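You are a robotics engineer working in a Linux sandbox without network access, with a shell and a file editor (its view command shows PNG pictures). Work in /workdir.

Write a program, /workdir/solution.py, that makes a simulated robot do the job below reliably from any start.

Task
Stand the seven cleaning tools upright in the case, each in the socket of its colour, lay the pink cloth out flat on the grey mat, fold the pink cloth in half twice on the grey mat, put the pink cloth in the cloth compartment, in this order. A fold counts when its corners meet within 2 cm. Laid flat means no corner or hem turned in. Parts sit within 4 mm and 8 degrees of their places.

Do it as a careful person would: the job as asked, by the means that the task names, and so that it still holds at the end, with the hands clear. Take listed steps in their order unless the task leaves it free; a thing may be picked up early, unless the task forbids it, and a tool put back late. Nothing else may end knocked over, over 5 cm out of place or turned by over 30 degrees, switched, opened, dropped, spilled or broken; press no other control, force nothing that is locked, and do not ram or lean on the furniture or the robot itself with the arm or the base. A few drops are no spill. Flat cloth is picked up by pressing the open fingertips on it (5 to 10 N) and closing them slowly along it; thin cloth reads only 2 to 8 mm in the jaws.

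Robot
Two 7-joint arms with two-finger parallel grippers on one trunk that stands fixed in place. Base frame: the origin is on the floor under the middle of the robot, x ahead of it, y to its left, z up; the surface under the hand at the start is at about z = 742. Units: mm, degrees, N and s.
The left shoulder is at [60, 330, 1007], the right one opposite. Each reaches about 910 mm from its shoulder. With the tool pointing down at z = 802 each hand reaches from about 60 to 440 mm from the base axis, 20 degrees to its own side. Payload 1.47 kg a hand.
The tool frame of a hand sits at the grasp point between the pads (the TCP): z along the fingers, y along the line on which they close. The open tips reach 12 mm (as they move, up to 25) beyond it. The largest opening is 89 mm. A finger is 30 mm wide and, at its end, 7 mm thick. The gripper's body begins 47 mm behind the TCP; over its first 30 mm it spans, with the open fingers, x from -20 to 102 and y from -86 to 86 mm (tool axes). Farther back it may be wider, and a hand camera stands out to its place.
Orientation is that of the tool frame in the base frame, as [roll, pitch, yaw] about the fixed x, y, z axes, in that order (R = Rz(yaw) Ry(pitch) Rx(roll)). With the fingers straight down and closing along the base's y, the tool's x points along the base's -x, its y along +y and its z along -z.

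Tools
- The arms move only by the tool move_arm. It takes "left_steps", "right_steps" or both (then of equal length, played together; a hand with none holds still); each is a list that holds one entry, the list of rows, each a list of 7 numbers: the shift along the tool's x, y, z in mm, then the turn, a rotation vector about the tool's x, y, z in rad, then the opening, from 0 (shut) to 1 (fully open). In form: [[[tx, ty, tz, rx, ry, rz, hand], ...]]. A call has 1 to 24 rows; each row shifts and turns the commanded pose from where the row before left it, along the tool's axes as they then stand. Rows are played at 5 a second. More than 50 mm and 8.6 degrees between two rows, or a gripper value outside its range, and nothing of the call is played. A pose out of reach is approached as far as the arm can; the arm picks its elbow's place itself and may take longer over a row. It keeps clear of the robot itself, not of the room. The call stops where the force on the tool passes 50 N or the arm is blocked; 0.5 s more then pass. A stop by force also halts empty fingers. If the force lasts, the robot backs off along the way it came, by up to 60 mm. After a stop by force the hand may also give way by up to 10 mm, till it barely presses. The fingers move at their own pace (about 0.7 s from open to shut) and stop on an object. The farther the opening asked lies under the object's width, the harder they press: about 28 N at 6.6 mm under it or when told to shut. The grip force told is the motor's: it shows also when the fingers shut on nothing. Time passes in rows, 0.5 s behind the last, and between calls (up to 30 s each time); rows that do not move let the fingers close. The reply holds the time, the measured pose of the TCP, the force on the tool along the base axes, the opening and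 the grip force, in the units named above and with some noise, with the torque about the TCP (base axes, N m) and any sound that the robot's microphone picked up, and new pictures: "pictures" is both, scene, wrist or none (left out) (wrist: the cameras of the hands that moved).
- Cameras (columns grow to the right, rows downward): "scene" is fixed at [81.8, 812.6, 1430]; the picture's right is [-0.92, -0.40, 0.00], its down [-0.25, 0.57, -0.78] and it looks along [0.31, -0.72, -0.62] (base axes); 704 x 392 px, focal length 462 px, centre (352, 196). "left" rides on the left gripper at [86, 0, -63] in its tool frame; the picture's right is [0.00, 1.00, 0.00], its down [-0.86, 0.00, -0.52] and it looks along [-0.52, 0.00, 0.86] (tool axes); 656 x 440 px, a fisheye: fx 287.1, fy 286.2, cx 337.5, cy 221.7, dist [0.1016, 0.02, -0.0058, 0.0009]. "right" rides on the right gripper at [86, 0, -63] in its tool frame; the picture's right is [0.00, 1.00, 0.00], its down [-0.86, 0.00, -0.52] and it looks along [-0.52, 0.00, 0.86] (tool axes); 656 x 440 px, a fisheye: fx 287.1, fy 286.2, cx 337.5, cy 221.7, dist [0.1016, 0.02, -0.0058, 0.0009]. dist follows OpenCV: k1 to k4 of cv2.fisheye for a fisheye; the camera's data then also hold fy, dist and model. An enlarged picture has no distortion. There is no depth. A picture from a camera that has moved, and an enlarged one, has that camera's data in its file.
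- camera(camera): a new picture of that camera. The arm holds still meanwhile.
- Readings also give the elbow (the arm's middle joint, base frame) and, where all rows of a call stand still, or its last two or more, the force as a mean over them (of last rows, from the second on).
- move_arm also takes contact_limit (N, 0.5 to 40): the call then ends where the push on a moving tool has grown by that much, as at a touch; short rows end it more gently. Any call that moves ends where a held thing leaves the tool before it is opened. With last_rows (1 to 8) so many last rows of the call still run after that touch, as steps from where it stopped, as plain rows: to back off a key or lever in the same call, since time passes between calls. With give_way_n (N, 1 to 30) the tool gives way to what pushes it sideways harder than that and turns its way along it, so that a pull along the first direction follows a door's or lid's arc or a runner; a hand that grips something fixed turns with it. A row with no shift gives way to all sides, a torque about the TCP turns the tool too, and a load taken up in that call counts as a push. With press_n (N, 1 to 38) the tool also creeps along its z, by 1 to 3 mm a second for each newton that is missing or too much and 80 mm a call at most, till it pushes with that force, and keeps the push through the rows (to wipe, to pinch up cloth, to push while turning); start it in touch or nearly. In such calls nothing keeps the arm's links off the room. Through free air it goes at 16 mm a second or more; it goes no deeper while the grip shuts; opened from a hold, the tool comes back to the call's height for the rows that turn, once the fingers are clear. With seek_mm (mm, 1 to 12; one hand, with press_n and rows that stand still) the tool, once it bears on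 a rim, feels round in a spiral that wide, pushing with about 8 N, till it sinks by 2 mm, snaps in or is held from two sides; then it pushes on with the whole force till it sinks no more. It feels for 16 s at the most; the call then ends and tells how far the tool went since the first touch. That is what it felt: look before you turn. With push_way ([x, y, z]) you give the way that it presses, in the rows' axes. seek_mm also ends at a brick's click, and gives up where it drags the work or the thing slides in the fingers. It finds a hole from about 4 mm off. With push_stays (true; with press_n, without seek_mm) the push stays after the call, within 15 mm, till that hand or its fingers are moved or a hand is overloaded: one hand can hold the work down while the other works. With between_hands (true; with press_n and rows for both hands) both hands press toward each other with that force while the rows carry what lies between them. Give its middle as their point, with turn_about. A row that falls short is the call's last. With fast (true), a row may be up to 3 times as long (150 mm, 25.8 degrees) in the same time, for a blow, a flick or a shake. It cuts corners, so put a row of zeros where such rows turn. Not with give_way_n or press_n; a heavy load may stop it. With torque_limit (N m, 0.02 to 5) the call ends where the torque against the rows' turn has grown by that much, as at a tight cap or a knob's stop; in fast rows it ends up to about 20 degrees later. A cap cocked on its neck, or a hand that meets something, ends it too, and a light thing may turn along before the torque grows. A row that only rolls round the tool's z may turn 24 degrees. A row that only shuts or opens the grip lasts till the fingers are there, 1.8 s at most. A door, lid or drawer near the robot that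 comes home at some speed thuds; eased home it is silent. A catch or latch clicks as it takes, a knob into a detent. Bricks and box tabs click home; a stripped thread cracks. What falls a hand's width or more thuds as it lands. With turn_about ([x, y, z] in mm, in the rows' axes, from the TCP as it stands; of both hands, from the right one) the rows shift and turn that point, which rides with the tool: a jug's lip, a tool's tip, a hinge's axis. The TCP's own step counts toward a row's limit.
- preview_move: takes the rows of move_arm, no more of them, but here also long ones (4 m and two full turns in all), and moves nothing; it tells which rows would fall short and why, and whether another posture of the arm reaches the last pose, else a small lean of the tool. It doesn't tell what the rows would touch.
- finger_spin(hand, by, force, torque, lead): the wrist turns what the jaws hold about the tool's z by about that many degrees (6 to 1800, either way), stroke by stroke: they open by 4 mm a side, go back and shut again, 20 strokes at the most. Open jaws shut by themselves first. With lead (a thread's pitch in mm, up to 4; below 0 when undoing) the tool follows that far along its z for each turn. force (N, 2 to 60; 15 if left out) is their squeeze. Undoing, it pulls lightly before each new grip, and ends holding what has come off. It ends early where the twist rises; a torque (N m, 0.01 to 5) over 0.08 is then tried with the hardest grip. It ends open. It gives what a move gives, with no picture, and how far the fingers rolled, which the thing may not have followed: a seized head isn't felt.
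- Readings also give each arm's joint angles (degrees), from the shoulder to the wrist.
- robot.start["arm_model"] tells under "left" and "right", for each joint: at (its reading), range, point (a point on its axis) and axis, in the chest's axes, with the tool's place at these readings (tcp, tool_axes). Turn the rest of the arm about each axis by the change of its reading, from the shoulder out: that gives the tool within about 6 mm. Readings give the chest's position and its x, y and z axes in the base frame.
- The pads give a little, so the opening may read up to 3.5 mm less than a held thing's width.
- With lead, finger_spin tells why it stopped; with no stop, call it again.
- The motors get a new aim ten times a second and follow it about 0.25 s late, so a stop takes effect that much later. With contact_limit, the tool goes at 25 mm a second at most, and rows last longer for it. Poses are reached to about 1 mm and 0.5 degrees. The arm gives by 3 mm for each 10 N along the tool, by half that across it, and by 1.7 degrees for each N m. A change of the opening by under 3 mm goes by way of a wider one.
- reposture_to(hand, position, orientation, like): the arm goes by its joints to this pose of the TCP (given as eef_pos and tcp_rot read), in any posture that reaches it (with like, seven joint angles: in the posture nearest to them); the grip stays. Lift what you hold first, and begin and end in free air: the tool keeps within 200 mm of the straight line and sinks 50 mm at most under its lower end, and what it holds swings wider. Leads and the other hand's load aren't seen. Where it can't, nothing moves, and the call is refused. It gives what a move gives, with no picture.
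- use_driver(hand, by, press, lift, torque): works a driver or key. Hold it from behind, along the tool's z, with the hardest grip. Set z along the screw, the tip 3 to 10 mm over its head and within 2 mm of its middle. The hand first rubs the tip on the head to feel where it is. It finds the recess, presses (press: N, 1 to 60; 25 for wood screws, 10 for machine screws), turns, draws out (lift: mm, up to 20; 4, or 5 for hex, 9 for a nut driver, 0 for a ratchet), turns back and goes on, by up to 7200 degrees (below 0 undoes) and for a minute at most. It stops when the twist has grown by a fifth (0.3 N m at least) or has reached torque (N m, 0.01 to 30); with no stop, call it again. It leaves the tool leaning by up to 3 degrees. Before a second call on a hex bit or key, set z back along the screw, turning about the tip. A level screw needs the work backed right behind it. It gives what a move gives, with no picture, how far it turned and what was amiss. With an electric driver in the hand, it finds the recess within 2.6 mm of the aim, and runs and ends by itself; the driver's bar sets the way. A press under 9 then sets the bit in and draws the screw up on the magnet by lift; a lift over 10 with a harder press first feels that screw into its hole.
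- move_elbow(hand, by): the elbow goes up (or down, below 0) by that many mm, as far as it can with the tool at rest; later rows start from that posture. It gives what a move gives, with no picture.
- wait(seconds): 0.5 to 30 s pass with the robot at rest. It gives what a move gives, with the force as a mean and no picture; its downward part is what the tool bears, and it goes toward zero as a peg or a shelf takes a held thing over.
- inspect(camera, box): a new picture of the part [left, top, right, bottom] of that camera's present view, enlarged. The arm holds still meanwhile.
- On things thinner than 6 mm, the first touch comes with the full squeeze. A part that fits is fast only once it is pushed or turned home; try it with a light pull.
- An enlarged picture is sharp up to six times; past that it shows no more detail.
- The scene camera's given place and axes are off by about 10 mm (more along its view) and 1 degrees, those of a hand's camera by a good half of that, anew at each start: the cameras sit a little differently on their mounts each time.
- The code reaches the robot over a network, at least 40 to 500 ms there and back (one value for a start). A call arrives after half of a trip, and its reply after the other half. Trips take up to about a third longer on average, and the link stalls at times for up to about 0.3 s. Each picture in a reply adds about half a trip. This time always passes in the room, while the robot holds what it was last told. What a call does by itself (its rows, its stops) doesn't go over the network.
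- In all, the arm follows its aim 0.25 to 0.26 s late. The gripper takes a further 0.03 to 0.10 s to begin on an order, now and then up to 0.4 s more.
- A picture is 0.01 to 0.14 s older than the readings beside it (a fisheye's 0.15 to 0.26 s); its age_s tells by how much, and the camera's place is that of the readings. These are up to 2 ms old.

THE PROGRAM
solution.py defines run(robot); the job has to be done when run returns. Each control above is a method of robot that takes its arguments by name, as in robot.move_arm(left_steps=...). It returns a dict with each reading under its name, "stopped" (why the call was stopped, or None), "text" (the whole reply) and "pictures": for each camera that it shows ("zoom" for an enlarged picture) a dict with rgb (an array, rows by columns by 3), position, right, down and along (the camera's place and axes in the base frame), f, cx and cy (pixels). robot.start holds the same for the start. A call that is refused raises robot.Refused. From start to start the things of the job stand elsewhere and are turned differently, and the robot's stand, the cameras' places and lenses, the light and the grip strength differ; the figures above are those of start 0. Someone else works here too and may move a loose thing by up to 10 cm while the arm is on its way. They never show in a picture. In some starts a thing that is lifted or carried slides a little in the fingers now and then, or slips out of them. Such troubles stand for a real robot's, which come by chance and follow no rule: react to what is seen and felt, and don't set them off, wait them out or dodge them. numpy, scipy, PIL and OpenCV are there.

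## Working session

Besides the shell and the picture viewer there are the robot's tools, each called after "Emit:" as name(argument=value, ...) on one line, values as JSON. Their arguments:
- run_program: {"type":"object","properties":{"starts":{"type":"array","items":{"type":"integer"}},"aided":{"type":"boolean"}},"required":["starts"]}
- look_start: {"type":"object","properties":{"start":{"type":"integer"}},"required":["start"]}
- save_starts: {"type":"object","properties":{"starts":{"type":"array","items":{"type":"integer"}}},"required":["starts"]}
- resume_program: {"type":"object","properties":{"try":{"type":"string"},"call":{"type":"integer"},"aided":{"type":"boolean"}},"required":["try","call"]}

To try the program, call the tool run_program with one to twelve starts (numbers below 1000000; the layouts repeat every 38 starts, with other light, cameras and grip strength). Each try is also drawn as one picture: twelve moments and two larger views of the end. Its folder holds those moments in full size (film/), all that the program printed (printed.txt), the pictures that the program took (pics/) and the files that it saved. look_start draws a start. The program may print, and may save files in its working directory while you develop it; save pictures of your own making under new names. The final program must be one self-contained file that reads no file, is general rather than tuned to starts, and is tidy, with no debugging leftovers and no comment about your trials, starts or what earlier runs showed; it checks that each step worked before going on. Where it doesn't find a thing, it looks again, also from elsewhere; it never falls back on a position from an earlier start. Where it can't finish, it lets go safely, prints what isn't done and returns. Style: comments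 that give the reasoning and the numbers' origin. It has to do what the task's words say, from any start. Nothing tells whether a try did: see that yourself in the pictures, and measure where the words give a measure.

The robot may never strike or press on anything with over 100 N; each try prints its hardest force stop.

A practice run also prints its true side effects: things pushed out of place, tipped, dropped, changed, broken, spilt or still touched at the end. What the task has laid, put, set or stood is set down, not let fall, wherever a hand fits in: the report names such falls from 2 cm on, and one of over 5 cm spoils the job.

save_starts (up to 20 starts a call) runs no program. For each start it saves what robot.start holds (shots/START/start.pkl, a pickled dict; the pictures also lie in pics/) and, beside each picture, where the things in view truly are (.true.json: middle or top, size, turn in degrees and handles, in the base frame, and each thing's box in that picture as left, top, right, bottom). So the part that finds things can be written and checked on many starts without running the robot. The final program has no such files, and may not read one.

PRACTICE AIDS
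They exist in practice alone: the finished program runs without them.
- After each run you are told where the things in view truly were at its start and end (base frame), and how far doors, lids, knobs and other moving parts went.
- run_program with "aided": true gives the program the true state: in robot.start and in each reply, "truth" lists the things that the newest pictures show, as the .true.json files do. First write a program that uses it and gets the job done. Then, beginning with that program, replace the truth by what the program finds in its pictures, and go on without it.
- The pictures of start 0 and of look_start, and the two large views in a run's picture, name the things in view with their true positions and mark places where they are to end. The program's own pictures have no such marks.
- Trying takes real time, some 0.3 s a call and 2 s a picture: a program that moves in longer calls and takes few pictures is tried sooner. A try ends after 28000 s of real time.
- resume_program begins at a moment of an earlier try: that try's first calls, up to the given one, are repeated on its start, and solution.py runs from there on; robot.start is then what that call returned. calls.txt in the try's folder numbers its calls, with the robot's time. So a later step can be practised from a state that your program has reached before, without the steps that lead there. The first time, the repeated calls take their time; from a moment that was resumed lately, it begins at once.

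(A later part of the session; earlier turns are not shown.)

View /workdir/w/a.png

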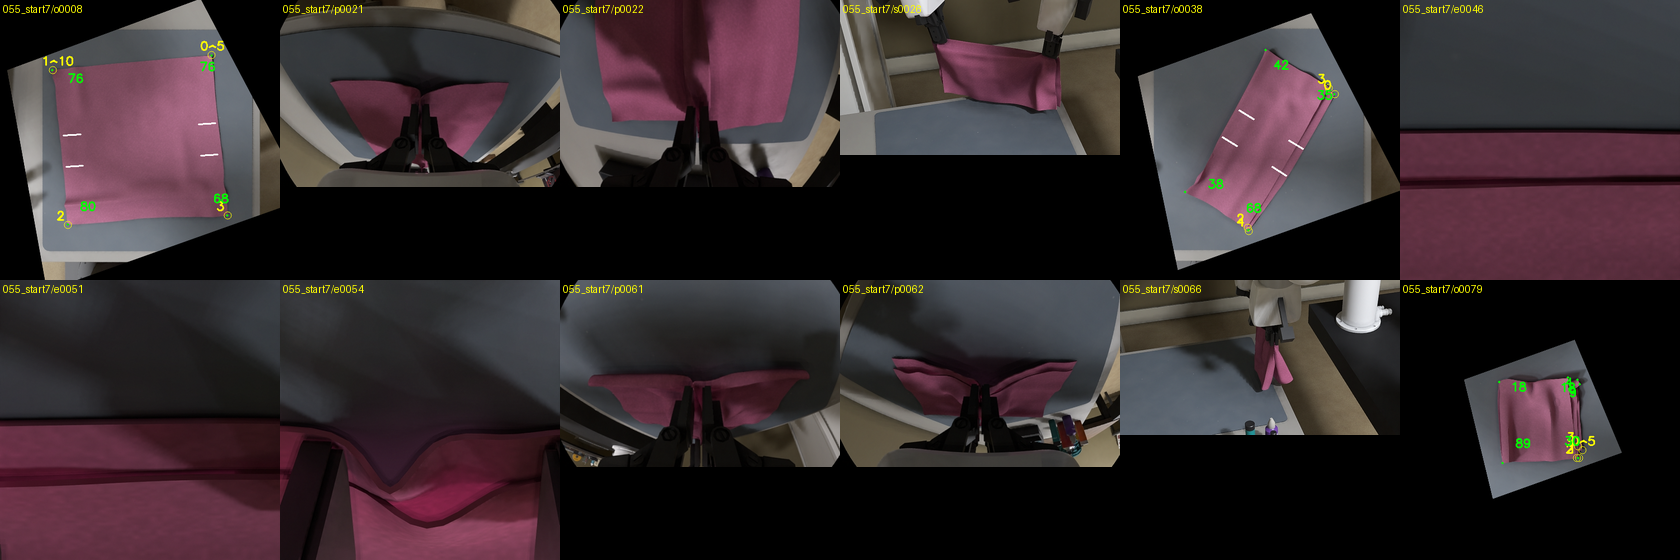

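```bash
cd /workdir && ls src w && wc -l src/*
```

```text
src:
10_base.py
20_rig.py
30_find.py
32_toolsee.py
35_site.py
40_tools.py
50_clothsee.py
55_handling.py
60_cloth.py
65_fold.py

w:
a.png
b.png
build.sh
cal0.py
cfg.py
crop.py
cs.sh
dev.py
exp1.py
exp10.py
exp11.py
exp12.py
exp13.py
exp14.py
exp15.py
exp2.py
exp3.py
exp4.py
exp5.py
exp6.py
exp7.py
exp8.py
exp9.py
film.sh
hooks.py
hue.py
hue2.py
lib0.py
lib6.py
m_left0.png
m_left1.png
m_right0.png
m_right1.png
m_scene0.png
m_scene1.png
mkcfg.py
mont.py
names.py
p.py
pic.py
prof.py
res.py
rv.py
sol.py
st.sh
sub.py
sum.sh
t1.py
t10.py
t11.py
t12.py
t13.py
t2.py
t3.py
t4.py
t5.py
t6.py
t7.py
t8.py
t9.py
tab.py
ts.sh
var.py
   243 src/10_base.py
   210 src/20_rig.py
   142 src/30_find.py
   133 src/32_toolsee.py
   223 src/35_site.py
   233 src/40_tools.py
   181 src/50_clothsee.py
   230 src/55_handling.py
   272 src/60_cloth.py
   146 src/65_fold.py
  2013 total
```

```bash
cd /workdir && cat src/10_base.py src/20_rig.py
```

```text
"""Packs the cleaning kit: seven tools into their sockets, then the cloth, spread and folded.

Everything is found with the two hand cameras, which are first calibrated on the case's
coloured rings. Every step is a loop of look, act, look again, so a thing that was moved or
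that slipped is simply found anew. Lengths are in mm and angles in degrees, in the base frame.
"""
import itertools
from contextlib import suppress
from dataclasses import dataclass, replace
from functools import cached_property, lru_cache

import cv2
import numpy as np
from scipy.ndimage import gaussian_filter1d, map_coordinates, maximum_filter1d
from scipy.optimize import least_squares
from scipy.spatial import cKDTree
from scipy.spatial.transform import Rotation

# ------------------------------------------------------------------------------------------
# The workplace and the things (sizes as measured; their places are always looked for)
# ------------------------------------------------------------------------------------------
TABLE_Z = 740.0
MAT_Z = 742.0
MAT_SIZE = np.array([380.0, 360.0])
TABLE_FROM_MAT = np.array([[-210.0, -192.0], [320.0, 650.0]])     # its corners; a wall is behind
CASE_SIZE = np.array([298.0, 188.0])
CASE_TOP = 770.0
CASE_FLOOR = 746.0
COMPARTMENT_AT = np.array([55.0, 0.0])     # in the case's axes, x along its length
COMPARTMENT_SIZE = 180.0
RING_WIDTH = 4.0
SOCKET_PLAY = 1.0                   # a socket's radius exceeds its tool's by this much
CLOTH_SIZE = 275.0                  # as it lies; it stretches to 280
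HALF = CLOTH_SIZE / 2
CLOTH_HUE = 335.0
UP = np.array([0.0, 0.0, 1.0])


@dataclass(frozen=True)
class Kind:
    """A cleaning tool: a coloured cylinder with a neutral top, and the socket it belongs in."""
    name: str
    hue: float          # of body and ring, in white light
    socket: tuple       # in the case's axes
    radius: float
    rims: tuple         # (radius, height) of each edge round it, from the top of the body up

    @property
    def body(self):
        return self.rims[0][1]

    @property
    def height(self):
        return self.rims[-1][1]

    @property
    def shoulder(self):
        """The height up to which it has its full width."""
        return max(height for radius, height in self.rims if radius >= self.radius)


KINDS = (       # in packing order: those held lowest go first, while there is most room
    Kind("green gel pot", 129, (-69, 23), 18, ((18.3, 44), (18.3, 54.5), (16.8, 56))),
    Kind("purple dropper bottle", 268, (-122, -62), 13, ((13, 52), (7, 58.5), (7, 68), (2.5, 79))),
    Kind("yellow keyboard brush", 42, (-69, 69), 10, ((10, 58), (8.2, 66), (8, 86))),
    Kind("blue screen spray", 222, (-122, 62), 16, ((16, 74), (8, 82), (6, 86), (6, 96), (5, 97))),
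    Kind("teal lens pen", 181, (-69, -69), 9.5, ((9.8, 64), (9.8, 74.5), (8.3, 76))),
    Kind("orange swab tube", 19, (-69, -26), 12, ((12.3, 72), (12.3, 82.5), (10.8, 84))),
    Kind("red air duster", 2, (-122, 0), 17, ((17, 82), (8, 90), (6, 94), (6, 104), (5, 105))),
)


class Setback(Exception):
    """A step did not go as planned; its caller makes things safe, looks and tries again."""


class FellShort(Setback):
    """An arm could not get to its pose, or was held off by the other one."""


class NoRoom(Setback):
    """No way to do a step has both room and reach; nothing has moved yet."""


class Astray(Setback):
    """The cloth has to be brought back to the middle of the mat."""


class Slipped(Setback):
    """What a hand held has left it."""


# ------------------------------------------------------------------------------------------
# Geometry
# ------------------------------------------------------------------------------------------
def toward(angle):
    """The level unit vector (or vectors) with that bearing."""
    angle = np.radians(angle)
    return np.stack([np.cos(angle), np.sin(angle)], axis=-1)


def bearing(vector):
    return float(np.degrees(np.arctan2(vector[1], vector[0])))


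def wrap(angle, middle=0.0, period=360.0):
    """The equivalent angle nearest to middle."""
    return (angle - middle + period / 2) % period - period / 2 + middle


def length(vectors):
    return np.linalg.norm(vectors, axis=-1)


def unit(vectors):
    return vectors / np.maximum(np.linalg.norm(vectors, axis=-1, keepdims=True), 1e-9)


def at_height(points, z):
    points = np.asarray(points, float)[..., :2]
    return np.concatenate([points, np.full(points.shape[:-1] + (1,), float(z))], axis=-1)


def outside(*excess):
    """The distance from a box or cylinder, given by how much a point exceeds each extent."""
    excess = np.array(excess)
    return np.linalg.norm(np.maximum(excess, 0), axis=0) + np.minimum(excess.max(axis=0), 0)


@dataclass(frozen=True)
class Frame:
    """Where something lies on the table and how it is turned."""
    middle: np.ndarray
    turn: float

    def to_base(self, local):
        return self.middle + np.asarray(local) @ toward([self.turn, self.turn + 90])

    def to_local(self, points):
        return (np.asarray(points)[..., :2] - self.middle) @ toward([self.turn, self.turn + 90]).T

    def corners(self, size):
        return self.to_base(np.array([[-1, -1], [1, -1], [1, 1], [-1, 1]]) * size / 2)


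@dataclass(frozen=True)
class Pose:
    """A hand's pose. From straight down, with its camera on the side that yaw points to, the
    fingers swing out along the level vector lean, by as many degrees as that is long. Unlike
    roll, pitch and yaw these numbers blend smoothly, and yaw tells which way the wrist turns."""
    tcp: np.ndarray
    yaw: float
    lean: np.ndarray = (0.0, 0.0)

    @cached_property
    def axes(self):
        swing = Rotation.from_rotvec([self.lean[1], -self.lean[0], 0], degrees=True)
        return (swing * Rotation.from_euler("xz", [180, self.yaw], degrees=True)).as_matrix()

    @classmethod
    def putting(cls, local, point, yaw, lean=(0.0, 0.0)):
        """The pose that puts a point given in the tool's axes on a point in the room."""
        return cls(point - cls(point, yaw, lean).axes @ local, yaw, lean)

    def __add__(self, shift):
        return Pose(self.tcp + shift, self.yaw, self.lean)

    def moved_with(self, start, end):
        """The same pose on a thing that has moved from one frame on the table to another."""
        turn = Frame(np.zeros(2), end.turn - start.turn)
        return Pose(at_height(end.to_base(start.to_local(self.tcp)), self.tcp[2]),
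                    self.yaw + turn.turn, turn.to_base(self.lean))

    def to_base(self, local):
        return self.tcp + np.asarray(local) @ self.axes.T

    def to_local(self, points):
        return (points - self.tcp) @ self.axes


# ------------------------------------------------------------------------------------------
# Pictures
# ------------------------------------------------------------------------------------------
class View:
    """A picture with its camera, corrected by mount (a shift and a turn in the camera's axes)
    and by white (the colour in which it shows a neutral surface)."""

    def __init__(self, picture, mount, white=1.0):
        self.picture, self.white = picture, white
        given = np.array([picture["right"], picture["down"], picture["along"]])
        self.position = picture["position"] + mount[:3] @ given
        self.axes = Rotation.from_rotvec(mount[3:] @ given, degrees=True).apply(given)
        self.focal = np.array([picture["f"], picture.get("fy", picture["f"])])
        self.centre = np.array([picture["cx"], picture["cy"]]) - 0.75       # as array indices
        self.size = np.array(picture["rgb"].shape[1::-1])

    @cached_property
    def rgb(self):
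        return (np.asarray(self.picture["rgb"]) / self.white).astype(np.float32)

    def _image_radius(self, angle):
        if self.picture.get("model") != "fisheye":
            return np.tan(np.minimum(angle, 1.5))
        return angle * np.polyval([*self.picture["dist"][::-1], 1.0], angle ** 2)

    def project(self, points):
        seen = (np.asarray(points) - self.position) @ self.axes.T
        angle = np.arctan2(length(seen[..., :2]), seen[..., 2])
        return self.centre + self.focal * unit(seen[..., :2]) * self._image_radius(angle)[..., None]

    def on_level(self, pixels, z):
        """Where the rays of these pixels meet the level z."""
        offset = (pixels - self.centre) / self.focal
        angles = np.linspace(0, 1.5, 1500)
        angle = np.interp(length(offset), self._image_radius(angles), angles)[..., None]
        rays = np.concatenate([unit(offset) * np.sin(angle), np.cos(angle)], axis=-1) @ self.axes
        return self.position + rays * (z - self.position[2]) / rays[..., 2:]

    def shows(self, points):
        pixels = self.project(points)
        return np.all((pixels >= 0) & (pixels <= self.size - 1), axis=-1)

    def sample(self, image, points):
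        """A one-channel image's values where these points appear (0 outside the picture)."""
        pixels = self.project(points)
        return map_coordinates(image, [pixels[..., 1], pixels[..., 0]], order=1)

    def resample(self, image, grid):
        """The image as it falls on a grid of points, such as that of level_grid."""
        pixels = self.project(grid).astype(np.float32)
        return cv2.remap(image, pixels[..., 0], pixels[..., 1], cv2.INTER_LINEAR)


def level_grid(middle, half, z, pitch):
    """A square of points round middle; x grows with the column and y with the row."""
    steps = np.arange(-half, half + pitch / 2, pitch)
    return at_height(np.stack(np.meshgrid(steps, steps), axis=-1) + middle[:2], z)


def peak(image):
    return np.unravel_index(np.argmax(image), image.shape)


# ------------------------------------------------------------------------------------------
# The robot
# ------------------------------------------------------------------------------------------
OPEN = 89.0
STRIDE = 48.0       # mm and degrees per row, just under the limits of move_arm
SWING = 8.3
ROWS_PER_CALL = 24
TIP = np.array([0.0, 0.0, 25.0])    # between the fingertips of a hand opened by up to 40 mm
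# From the arm model: the last bend lies 247 mm behind the TCP and 76 mm off the tool's axis,
# and gets at most 649 mm from the shoulder. Near that end the arm is slow, so less is used.
WRIST_BACK, WRIST_ASIDE, ARM_LENGTH = 247.0, 76.0, 636.0
UPPER_ARM, FOREARM, ARM_FOLDED = 297.0, 352.0, 200.0
NEAREST = 250.0         # the hand meets its own arm when it comes much nearer to the shoulder
WRIST_TURN = 160.0      # the last joint turns 175 degrees either way; the elbow's swing uses some
EASY_POSTURE = [-20, -27, 0, 130, 0, 75, 0]     # elbow up, wrist mid-range


class Hand:
    """One arm with its gripper and camera."""

    def __init__(self, rig, name, side):
        self.rig, self.name, self.side = rig, name, side
        self.shoulder = np.array([60.0, 330.0 * side, 1007.0])
        self.asked_gap = OPEN
        self.mount, self.white = np.zeros(6), np.ones(3)
        view = View(rig.robot.start["pictures"][name], self.mount)
        self.camera_at = self.pose.to_local(view.position)
        self.camera_axes = view.axes @ self.pose.axes

    def reading(self, name):
        return self.rig.reply[f"{self.name}_{name}"]

    @property
    def gap(self):
        return self.reading("finger_gap")

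    @property
    def pose(self):
        tcp = np.array(self.reading("eef_pos"), float)
        axes = Rotation.from_euler("xyz", self.reading("tcp_rot"), degrees=True).as_matrix()
        lean = np.degrees(np.arccos(np.clip(-axes[2, 2], -1, 1))) * toward(bearing(axes[:, 2]))
        upright = Rotation.from_rotvec([-lean[1], lean[0], 0], degrees=True)
        # The last joint tells how far the wrist is wound up from the arm's own direction.
        wound = self.heading(tcp) + self.side * self.reading("joint angles")[6]
        return Pose(tcp, wrap(bearing(upright.apply(axes[:, 0])), wound), lean)

    @property
    def tip(self):
        return self.pose.to_base(TIP)

    @property
    def rest_pose(self):
        """High, near and on its own side: out of the other hand's way and view."""
        return Pose(np.array([360.0, 500.0 * self.side, 1030.0]), 25.0 * self.side)

    def heading(self, point):
        return bearing(point[:2] - self.shoulder[:2])

    def reaches(self, pose, spare=0.0):
        back = pose.to_local(self.shoulder) + WRIST_BACK * UP
        span = np.hypot(back[2], length(back[:2]) - WRIST_ASIDE)
        wound = abs(wrap(pose.yaw - self.heading(pose.tcp)))
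        # With the hand in line with the forearm the wrist would have to flip, so keep it bent.
        # The raised elbow makes the forearm up to 62 degrees steeper than the arm as a whole.
        bend = (np.degrees(np.arctan2(length(back[:2]) - WRIST_ASIDE, -back[2]))
                - np.interp(span, [200, 400, 600, 650], [62, 55, 28, 10]))
        clear = length((pose.to_base(-120 * UP) - self.shoulder)[:2]) >= NEAREST
        return ARM_FOLDED <= span <= ARM_LENGTH - spare and wound <= WRIST_TURN and bend >= 12 and clear

    def to(self, pose=None, gap=None, stride=STRIDE, rows=1):
        """One leg of a move. Those of the two hands are played together when joined by |."""
        return {self: (pose, gap, stride, rows)}

    def tip_pose(self, point, yaw, lean=(0.0, 0.0)):
        """The fingertips at point, with a lean as near to this one as the arm allows."""
        for extra in sorted(range(-45, 91, 3), key=abs):
            pose = Pose.putting(TIP, point, yaw, lean + extra * toward(self.heading(point)))
            if self.reaches(pose):
                return pose
        raise Setback(f"the {self.name} hand can't reach {np.round(point)}")

    def raised(self, pose, by):
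        """That pose higher up, leaning out further if the arm needs it."""
        return self.tip_pose(pose.to_base(TIP) + by * UP, pose.yaw, pose.lean)

    def view_pose(self, target, distance, slant=0.0, twist=0.0, above=14.0, aside=0.0):
        """A pose whose camera sees target from that distance, from slant degrees off the
        vertical on the shoulder's side (or as near to that as the arm gets) and aside to the right.
        The target shows above the picture's middle, since the fingers fill the lower part."""
        heading = self.heading(target)
        sight = np.array([0, -np.sin(np.radians(above)), np.cos(np.radians(above))]) @ self.camera_axes
        upright = Pose(target, heading + twist).axes @ sight
        own_lean = np.degrees(np.arccos(-upright[2])) * unit(upright[:2])
        for further, angle in itertools.product((0, 50, 100, 150, 200),
                                                sorted(range(-36, 57, 4), key=lambda a: abs(a - slant))):
            pose = Pose.putting(self.camera_at + (distance + further) * sight, target, heading + twist,
                                angle * toward(heading) + aside * toward(heading + 90) - own_lean)
            if self.reaches(pose, spare=10):
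                return pose
        raise Setback(f"the {self.name} hand can't get a view of {np.round(target)}")

    def look(self):
        return View(self.rig.robot.camera(camera=self.name)["pictures"][self.name], self.mount, self.white)

    def look_closely(self, points):
        """An enlarged picture that takes in these points, as far as they are in view."""
        pose = self.pose
        right, down, along = self.camera_axes @ pose.axes.T
        whole = View(dict(self.rig.robot.start["pictures"][self.name], right=right, down=down,
                          along=along, position=pose.to_base(self.camera_at)), self.mount)
        pixels = whole.project(points).reshape(-1, 2)
        low = np.clip(pixels.min(axis=0) - 4, 0, whole.size - 40)
        high = np.clip(pixels.max(axis=0) + 4, low + 39, whole.size - 1)
        reply = self.rig.robot.inspect(camera=self.name, box=[int(v) for v in (*low, *high)])
        return View(reply["pictures"]["zoom"], self.mount, self.white)


class Rig:
    """Turns poses into the robot's rows and keeps its latest readings."""

    def __init__(self, robot):
        self.robot = robot
        self.reply = robot.start
        self.left, self.right = self.hands = Hand(self, "left", 1), Hand(self, "right", -1)

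    def other(self, hand):
        return self.right if hand is self.left else self.left

    def _rows(self, legs):
        """Rows for each hand that takes part, and the pose that each row ends in."""
        hands = [hand for hand in self.hands if any(hand in leg for leg in legs)]
        states = {hand: [np.r_[hand.pose.tcp, hand.pose.yaw, hand.pose.lean, hand.asked_gap]]
                  for hand in hands}
        for leg in legs:
            ends = {hand: states[hand][-1].copy() for hand in hands}
            count = 1
            for hand, (pose, gap, stride, rows) in leg.items():
                if pose is not None:
                    ends[hand][:6] = *pose.tcp, wrap(pose.yaw, hand.heading(pose.tcp)), *pose.lean
                if gap is not None:
                    ends[hand][6] = gap
                change = ends[hand] - states[hand][-1]
                count = max(count, rows, length(change[:3]) / stride,
                            (abs(change[3]) + length(change[4:6])) / SWING)
            for hand in hands:
                states[hand] += list(np.linspace(states[hand][-1], ends[hand], int(np.ceil(count)) + 1)[1:])
        rows, poses = {}, {}
        for hand in hands:
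            path = [Pose(state[:3], state[3], state[4:6]) for state in states[hand]]
            rows[hand] = [np.r_[a.to_local(b.tcp), Rotation.from_matrix(a.axes.T @ b.axes).as_rotvec(),
                                np.clip(state[6] / OPEN, 0, 1)].round(6).tolist()
                          for a, b, state in zip(path, path[1:], states[hand][1:])]
            poses[hand] = path[1:]
        return rows, poses

    def _raise_elbows(self, legs):
        """Move by move an elbow sags outward. Reaching out from there would wind the shoulder
        up to its stop, so the elbow is raised before a long move."""
        for hand in self.hands:
            goals = [leg[hand][0] for leg in legs if hand in leg and leg[hand][0]]
            lift, roll = np.radians(hand.reading("joint angles")[1:3])
            sag = np.degrees(np.arcsin(abs(np.sin(lift) * np.sin(roll))))
            wound_up = lift < 0 and np.cos(roll) < 0
            if sag > 20 and not wound_up and any(length(goal.tcp - hand.pose.tcp) > 100 for goal in goals):
                self.reply = self.robot.move_elbow(hand=hand.name, by=200)

    def move(self, *legs, **options):
        """Plays the legs. Returns whether a touch (contact_limit) ended them early; any other
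        early end is a Setback."""
        if not options:
            self._raise_elbows(legs)
        rows, poses = self._rows(legs)
        count = len(next(iter(rows.values())))
        # Rows go on from the commanded pose, which a loaded arm misses by up to 1 mm per N.
        leeway = {hand: 15 + length(np.array(hand.reading("force"))) for hand in rows}
        for first in range(0, count, ROWS_PER_CALL):
            last = min(first + ROWS_PER_CALL, count)
            steps = {f"{hand.name}_steps": [rows[hand][first:last]] for hand in rows}
            self.reply = self.robot.move_arm(**steps, **options)
            stopped = self.reply["stopped"]
            if stopped and ("as much as was asked" in stopped or "seek_mm" in options):
                return True
            if stopped:
                raise (Slipped if "left the tool" in stopped else Setback)(stopped)
            for hand in rows:
                # A row out of reach ends a call without a stop. Pressing moves the hand too.
                if "press_n" not in options and length(hand.pose.tcp - poses[hand][last - 1].tcp) > leeway[hand]:
                    raise FellShort(f"the {hand.name} arm fell short")
                hand.asked_gap = rows[hand][last - 1][6] * OPEN
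        return False

    def settle(self):
        """The arm lags by 0.25 s and a picture is as old again, so wait before measuring."""
        self.reply = self.robot.wait(seconds=0.5)

    def rest(self, hand):
        """Takes an empty hand up and aside, and undoes any twist that its arm has gathered."""
        pose = hand.rest_pose
        if hand.pose.tcp[2] < 940:
            with suppress(FellShort):       # the other arm may be overhead
                self.move(hand.to(hand.raised(hand.pose, 950 - hand.pose.tcp[2])))
        twist = np.abs(np.subtract(hand.reading("joint angles"), EASY_POSTURE))[[0, 2, 4, 6]]
        if np.any(twist > [120, 90, 70, 130]):
            angles = Rotation.from_matrix(pose.axes).as_euler("xyz", degrees=True)
            self.reply = self.robot.reposture_to(hand=hand.name, position=pose.tcp.tolist(),
                                                 orientation=angles.tolist(), like=EASY_POSTURE)
        if length(hand.pose.tcp - pose.tcp) > 20 or hand.asked_gap < OPEN - 1:
            self.move(hand.to(pose, OPEN))
```

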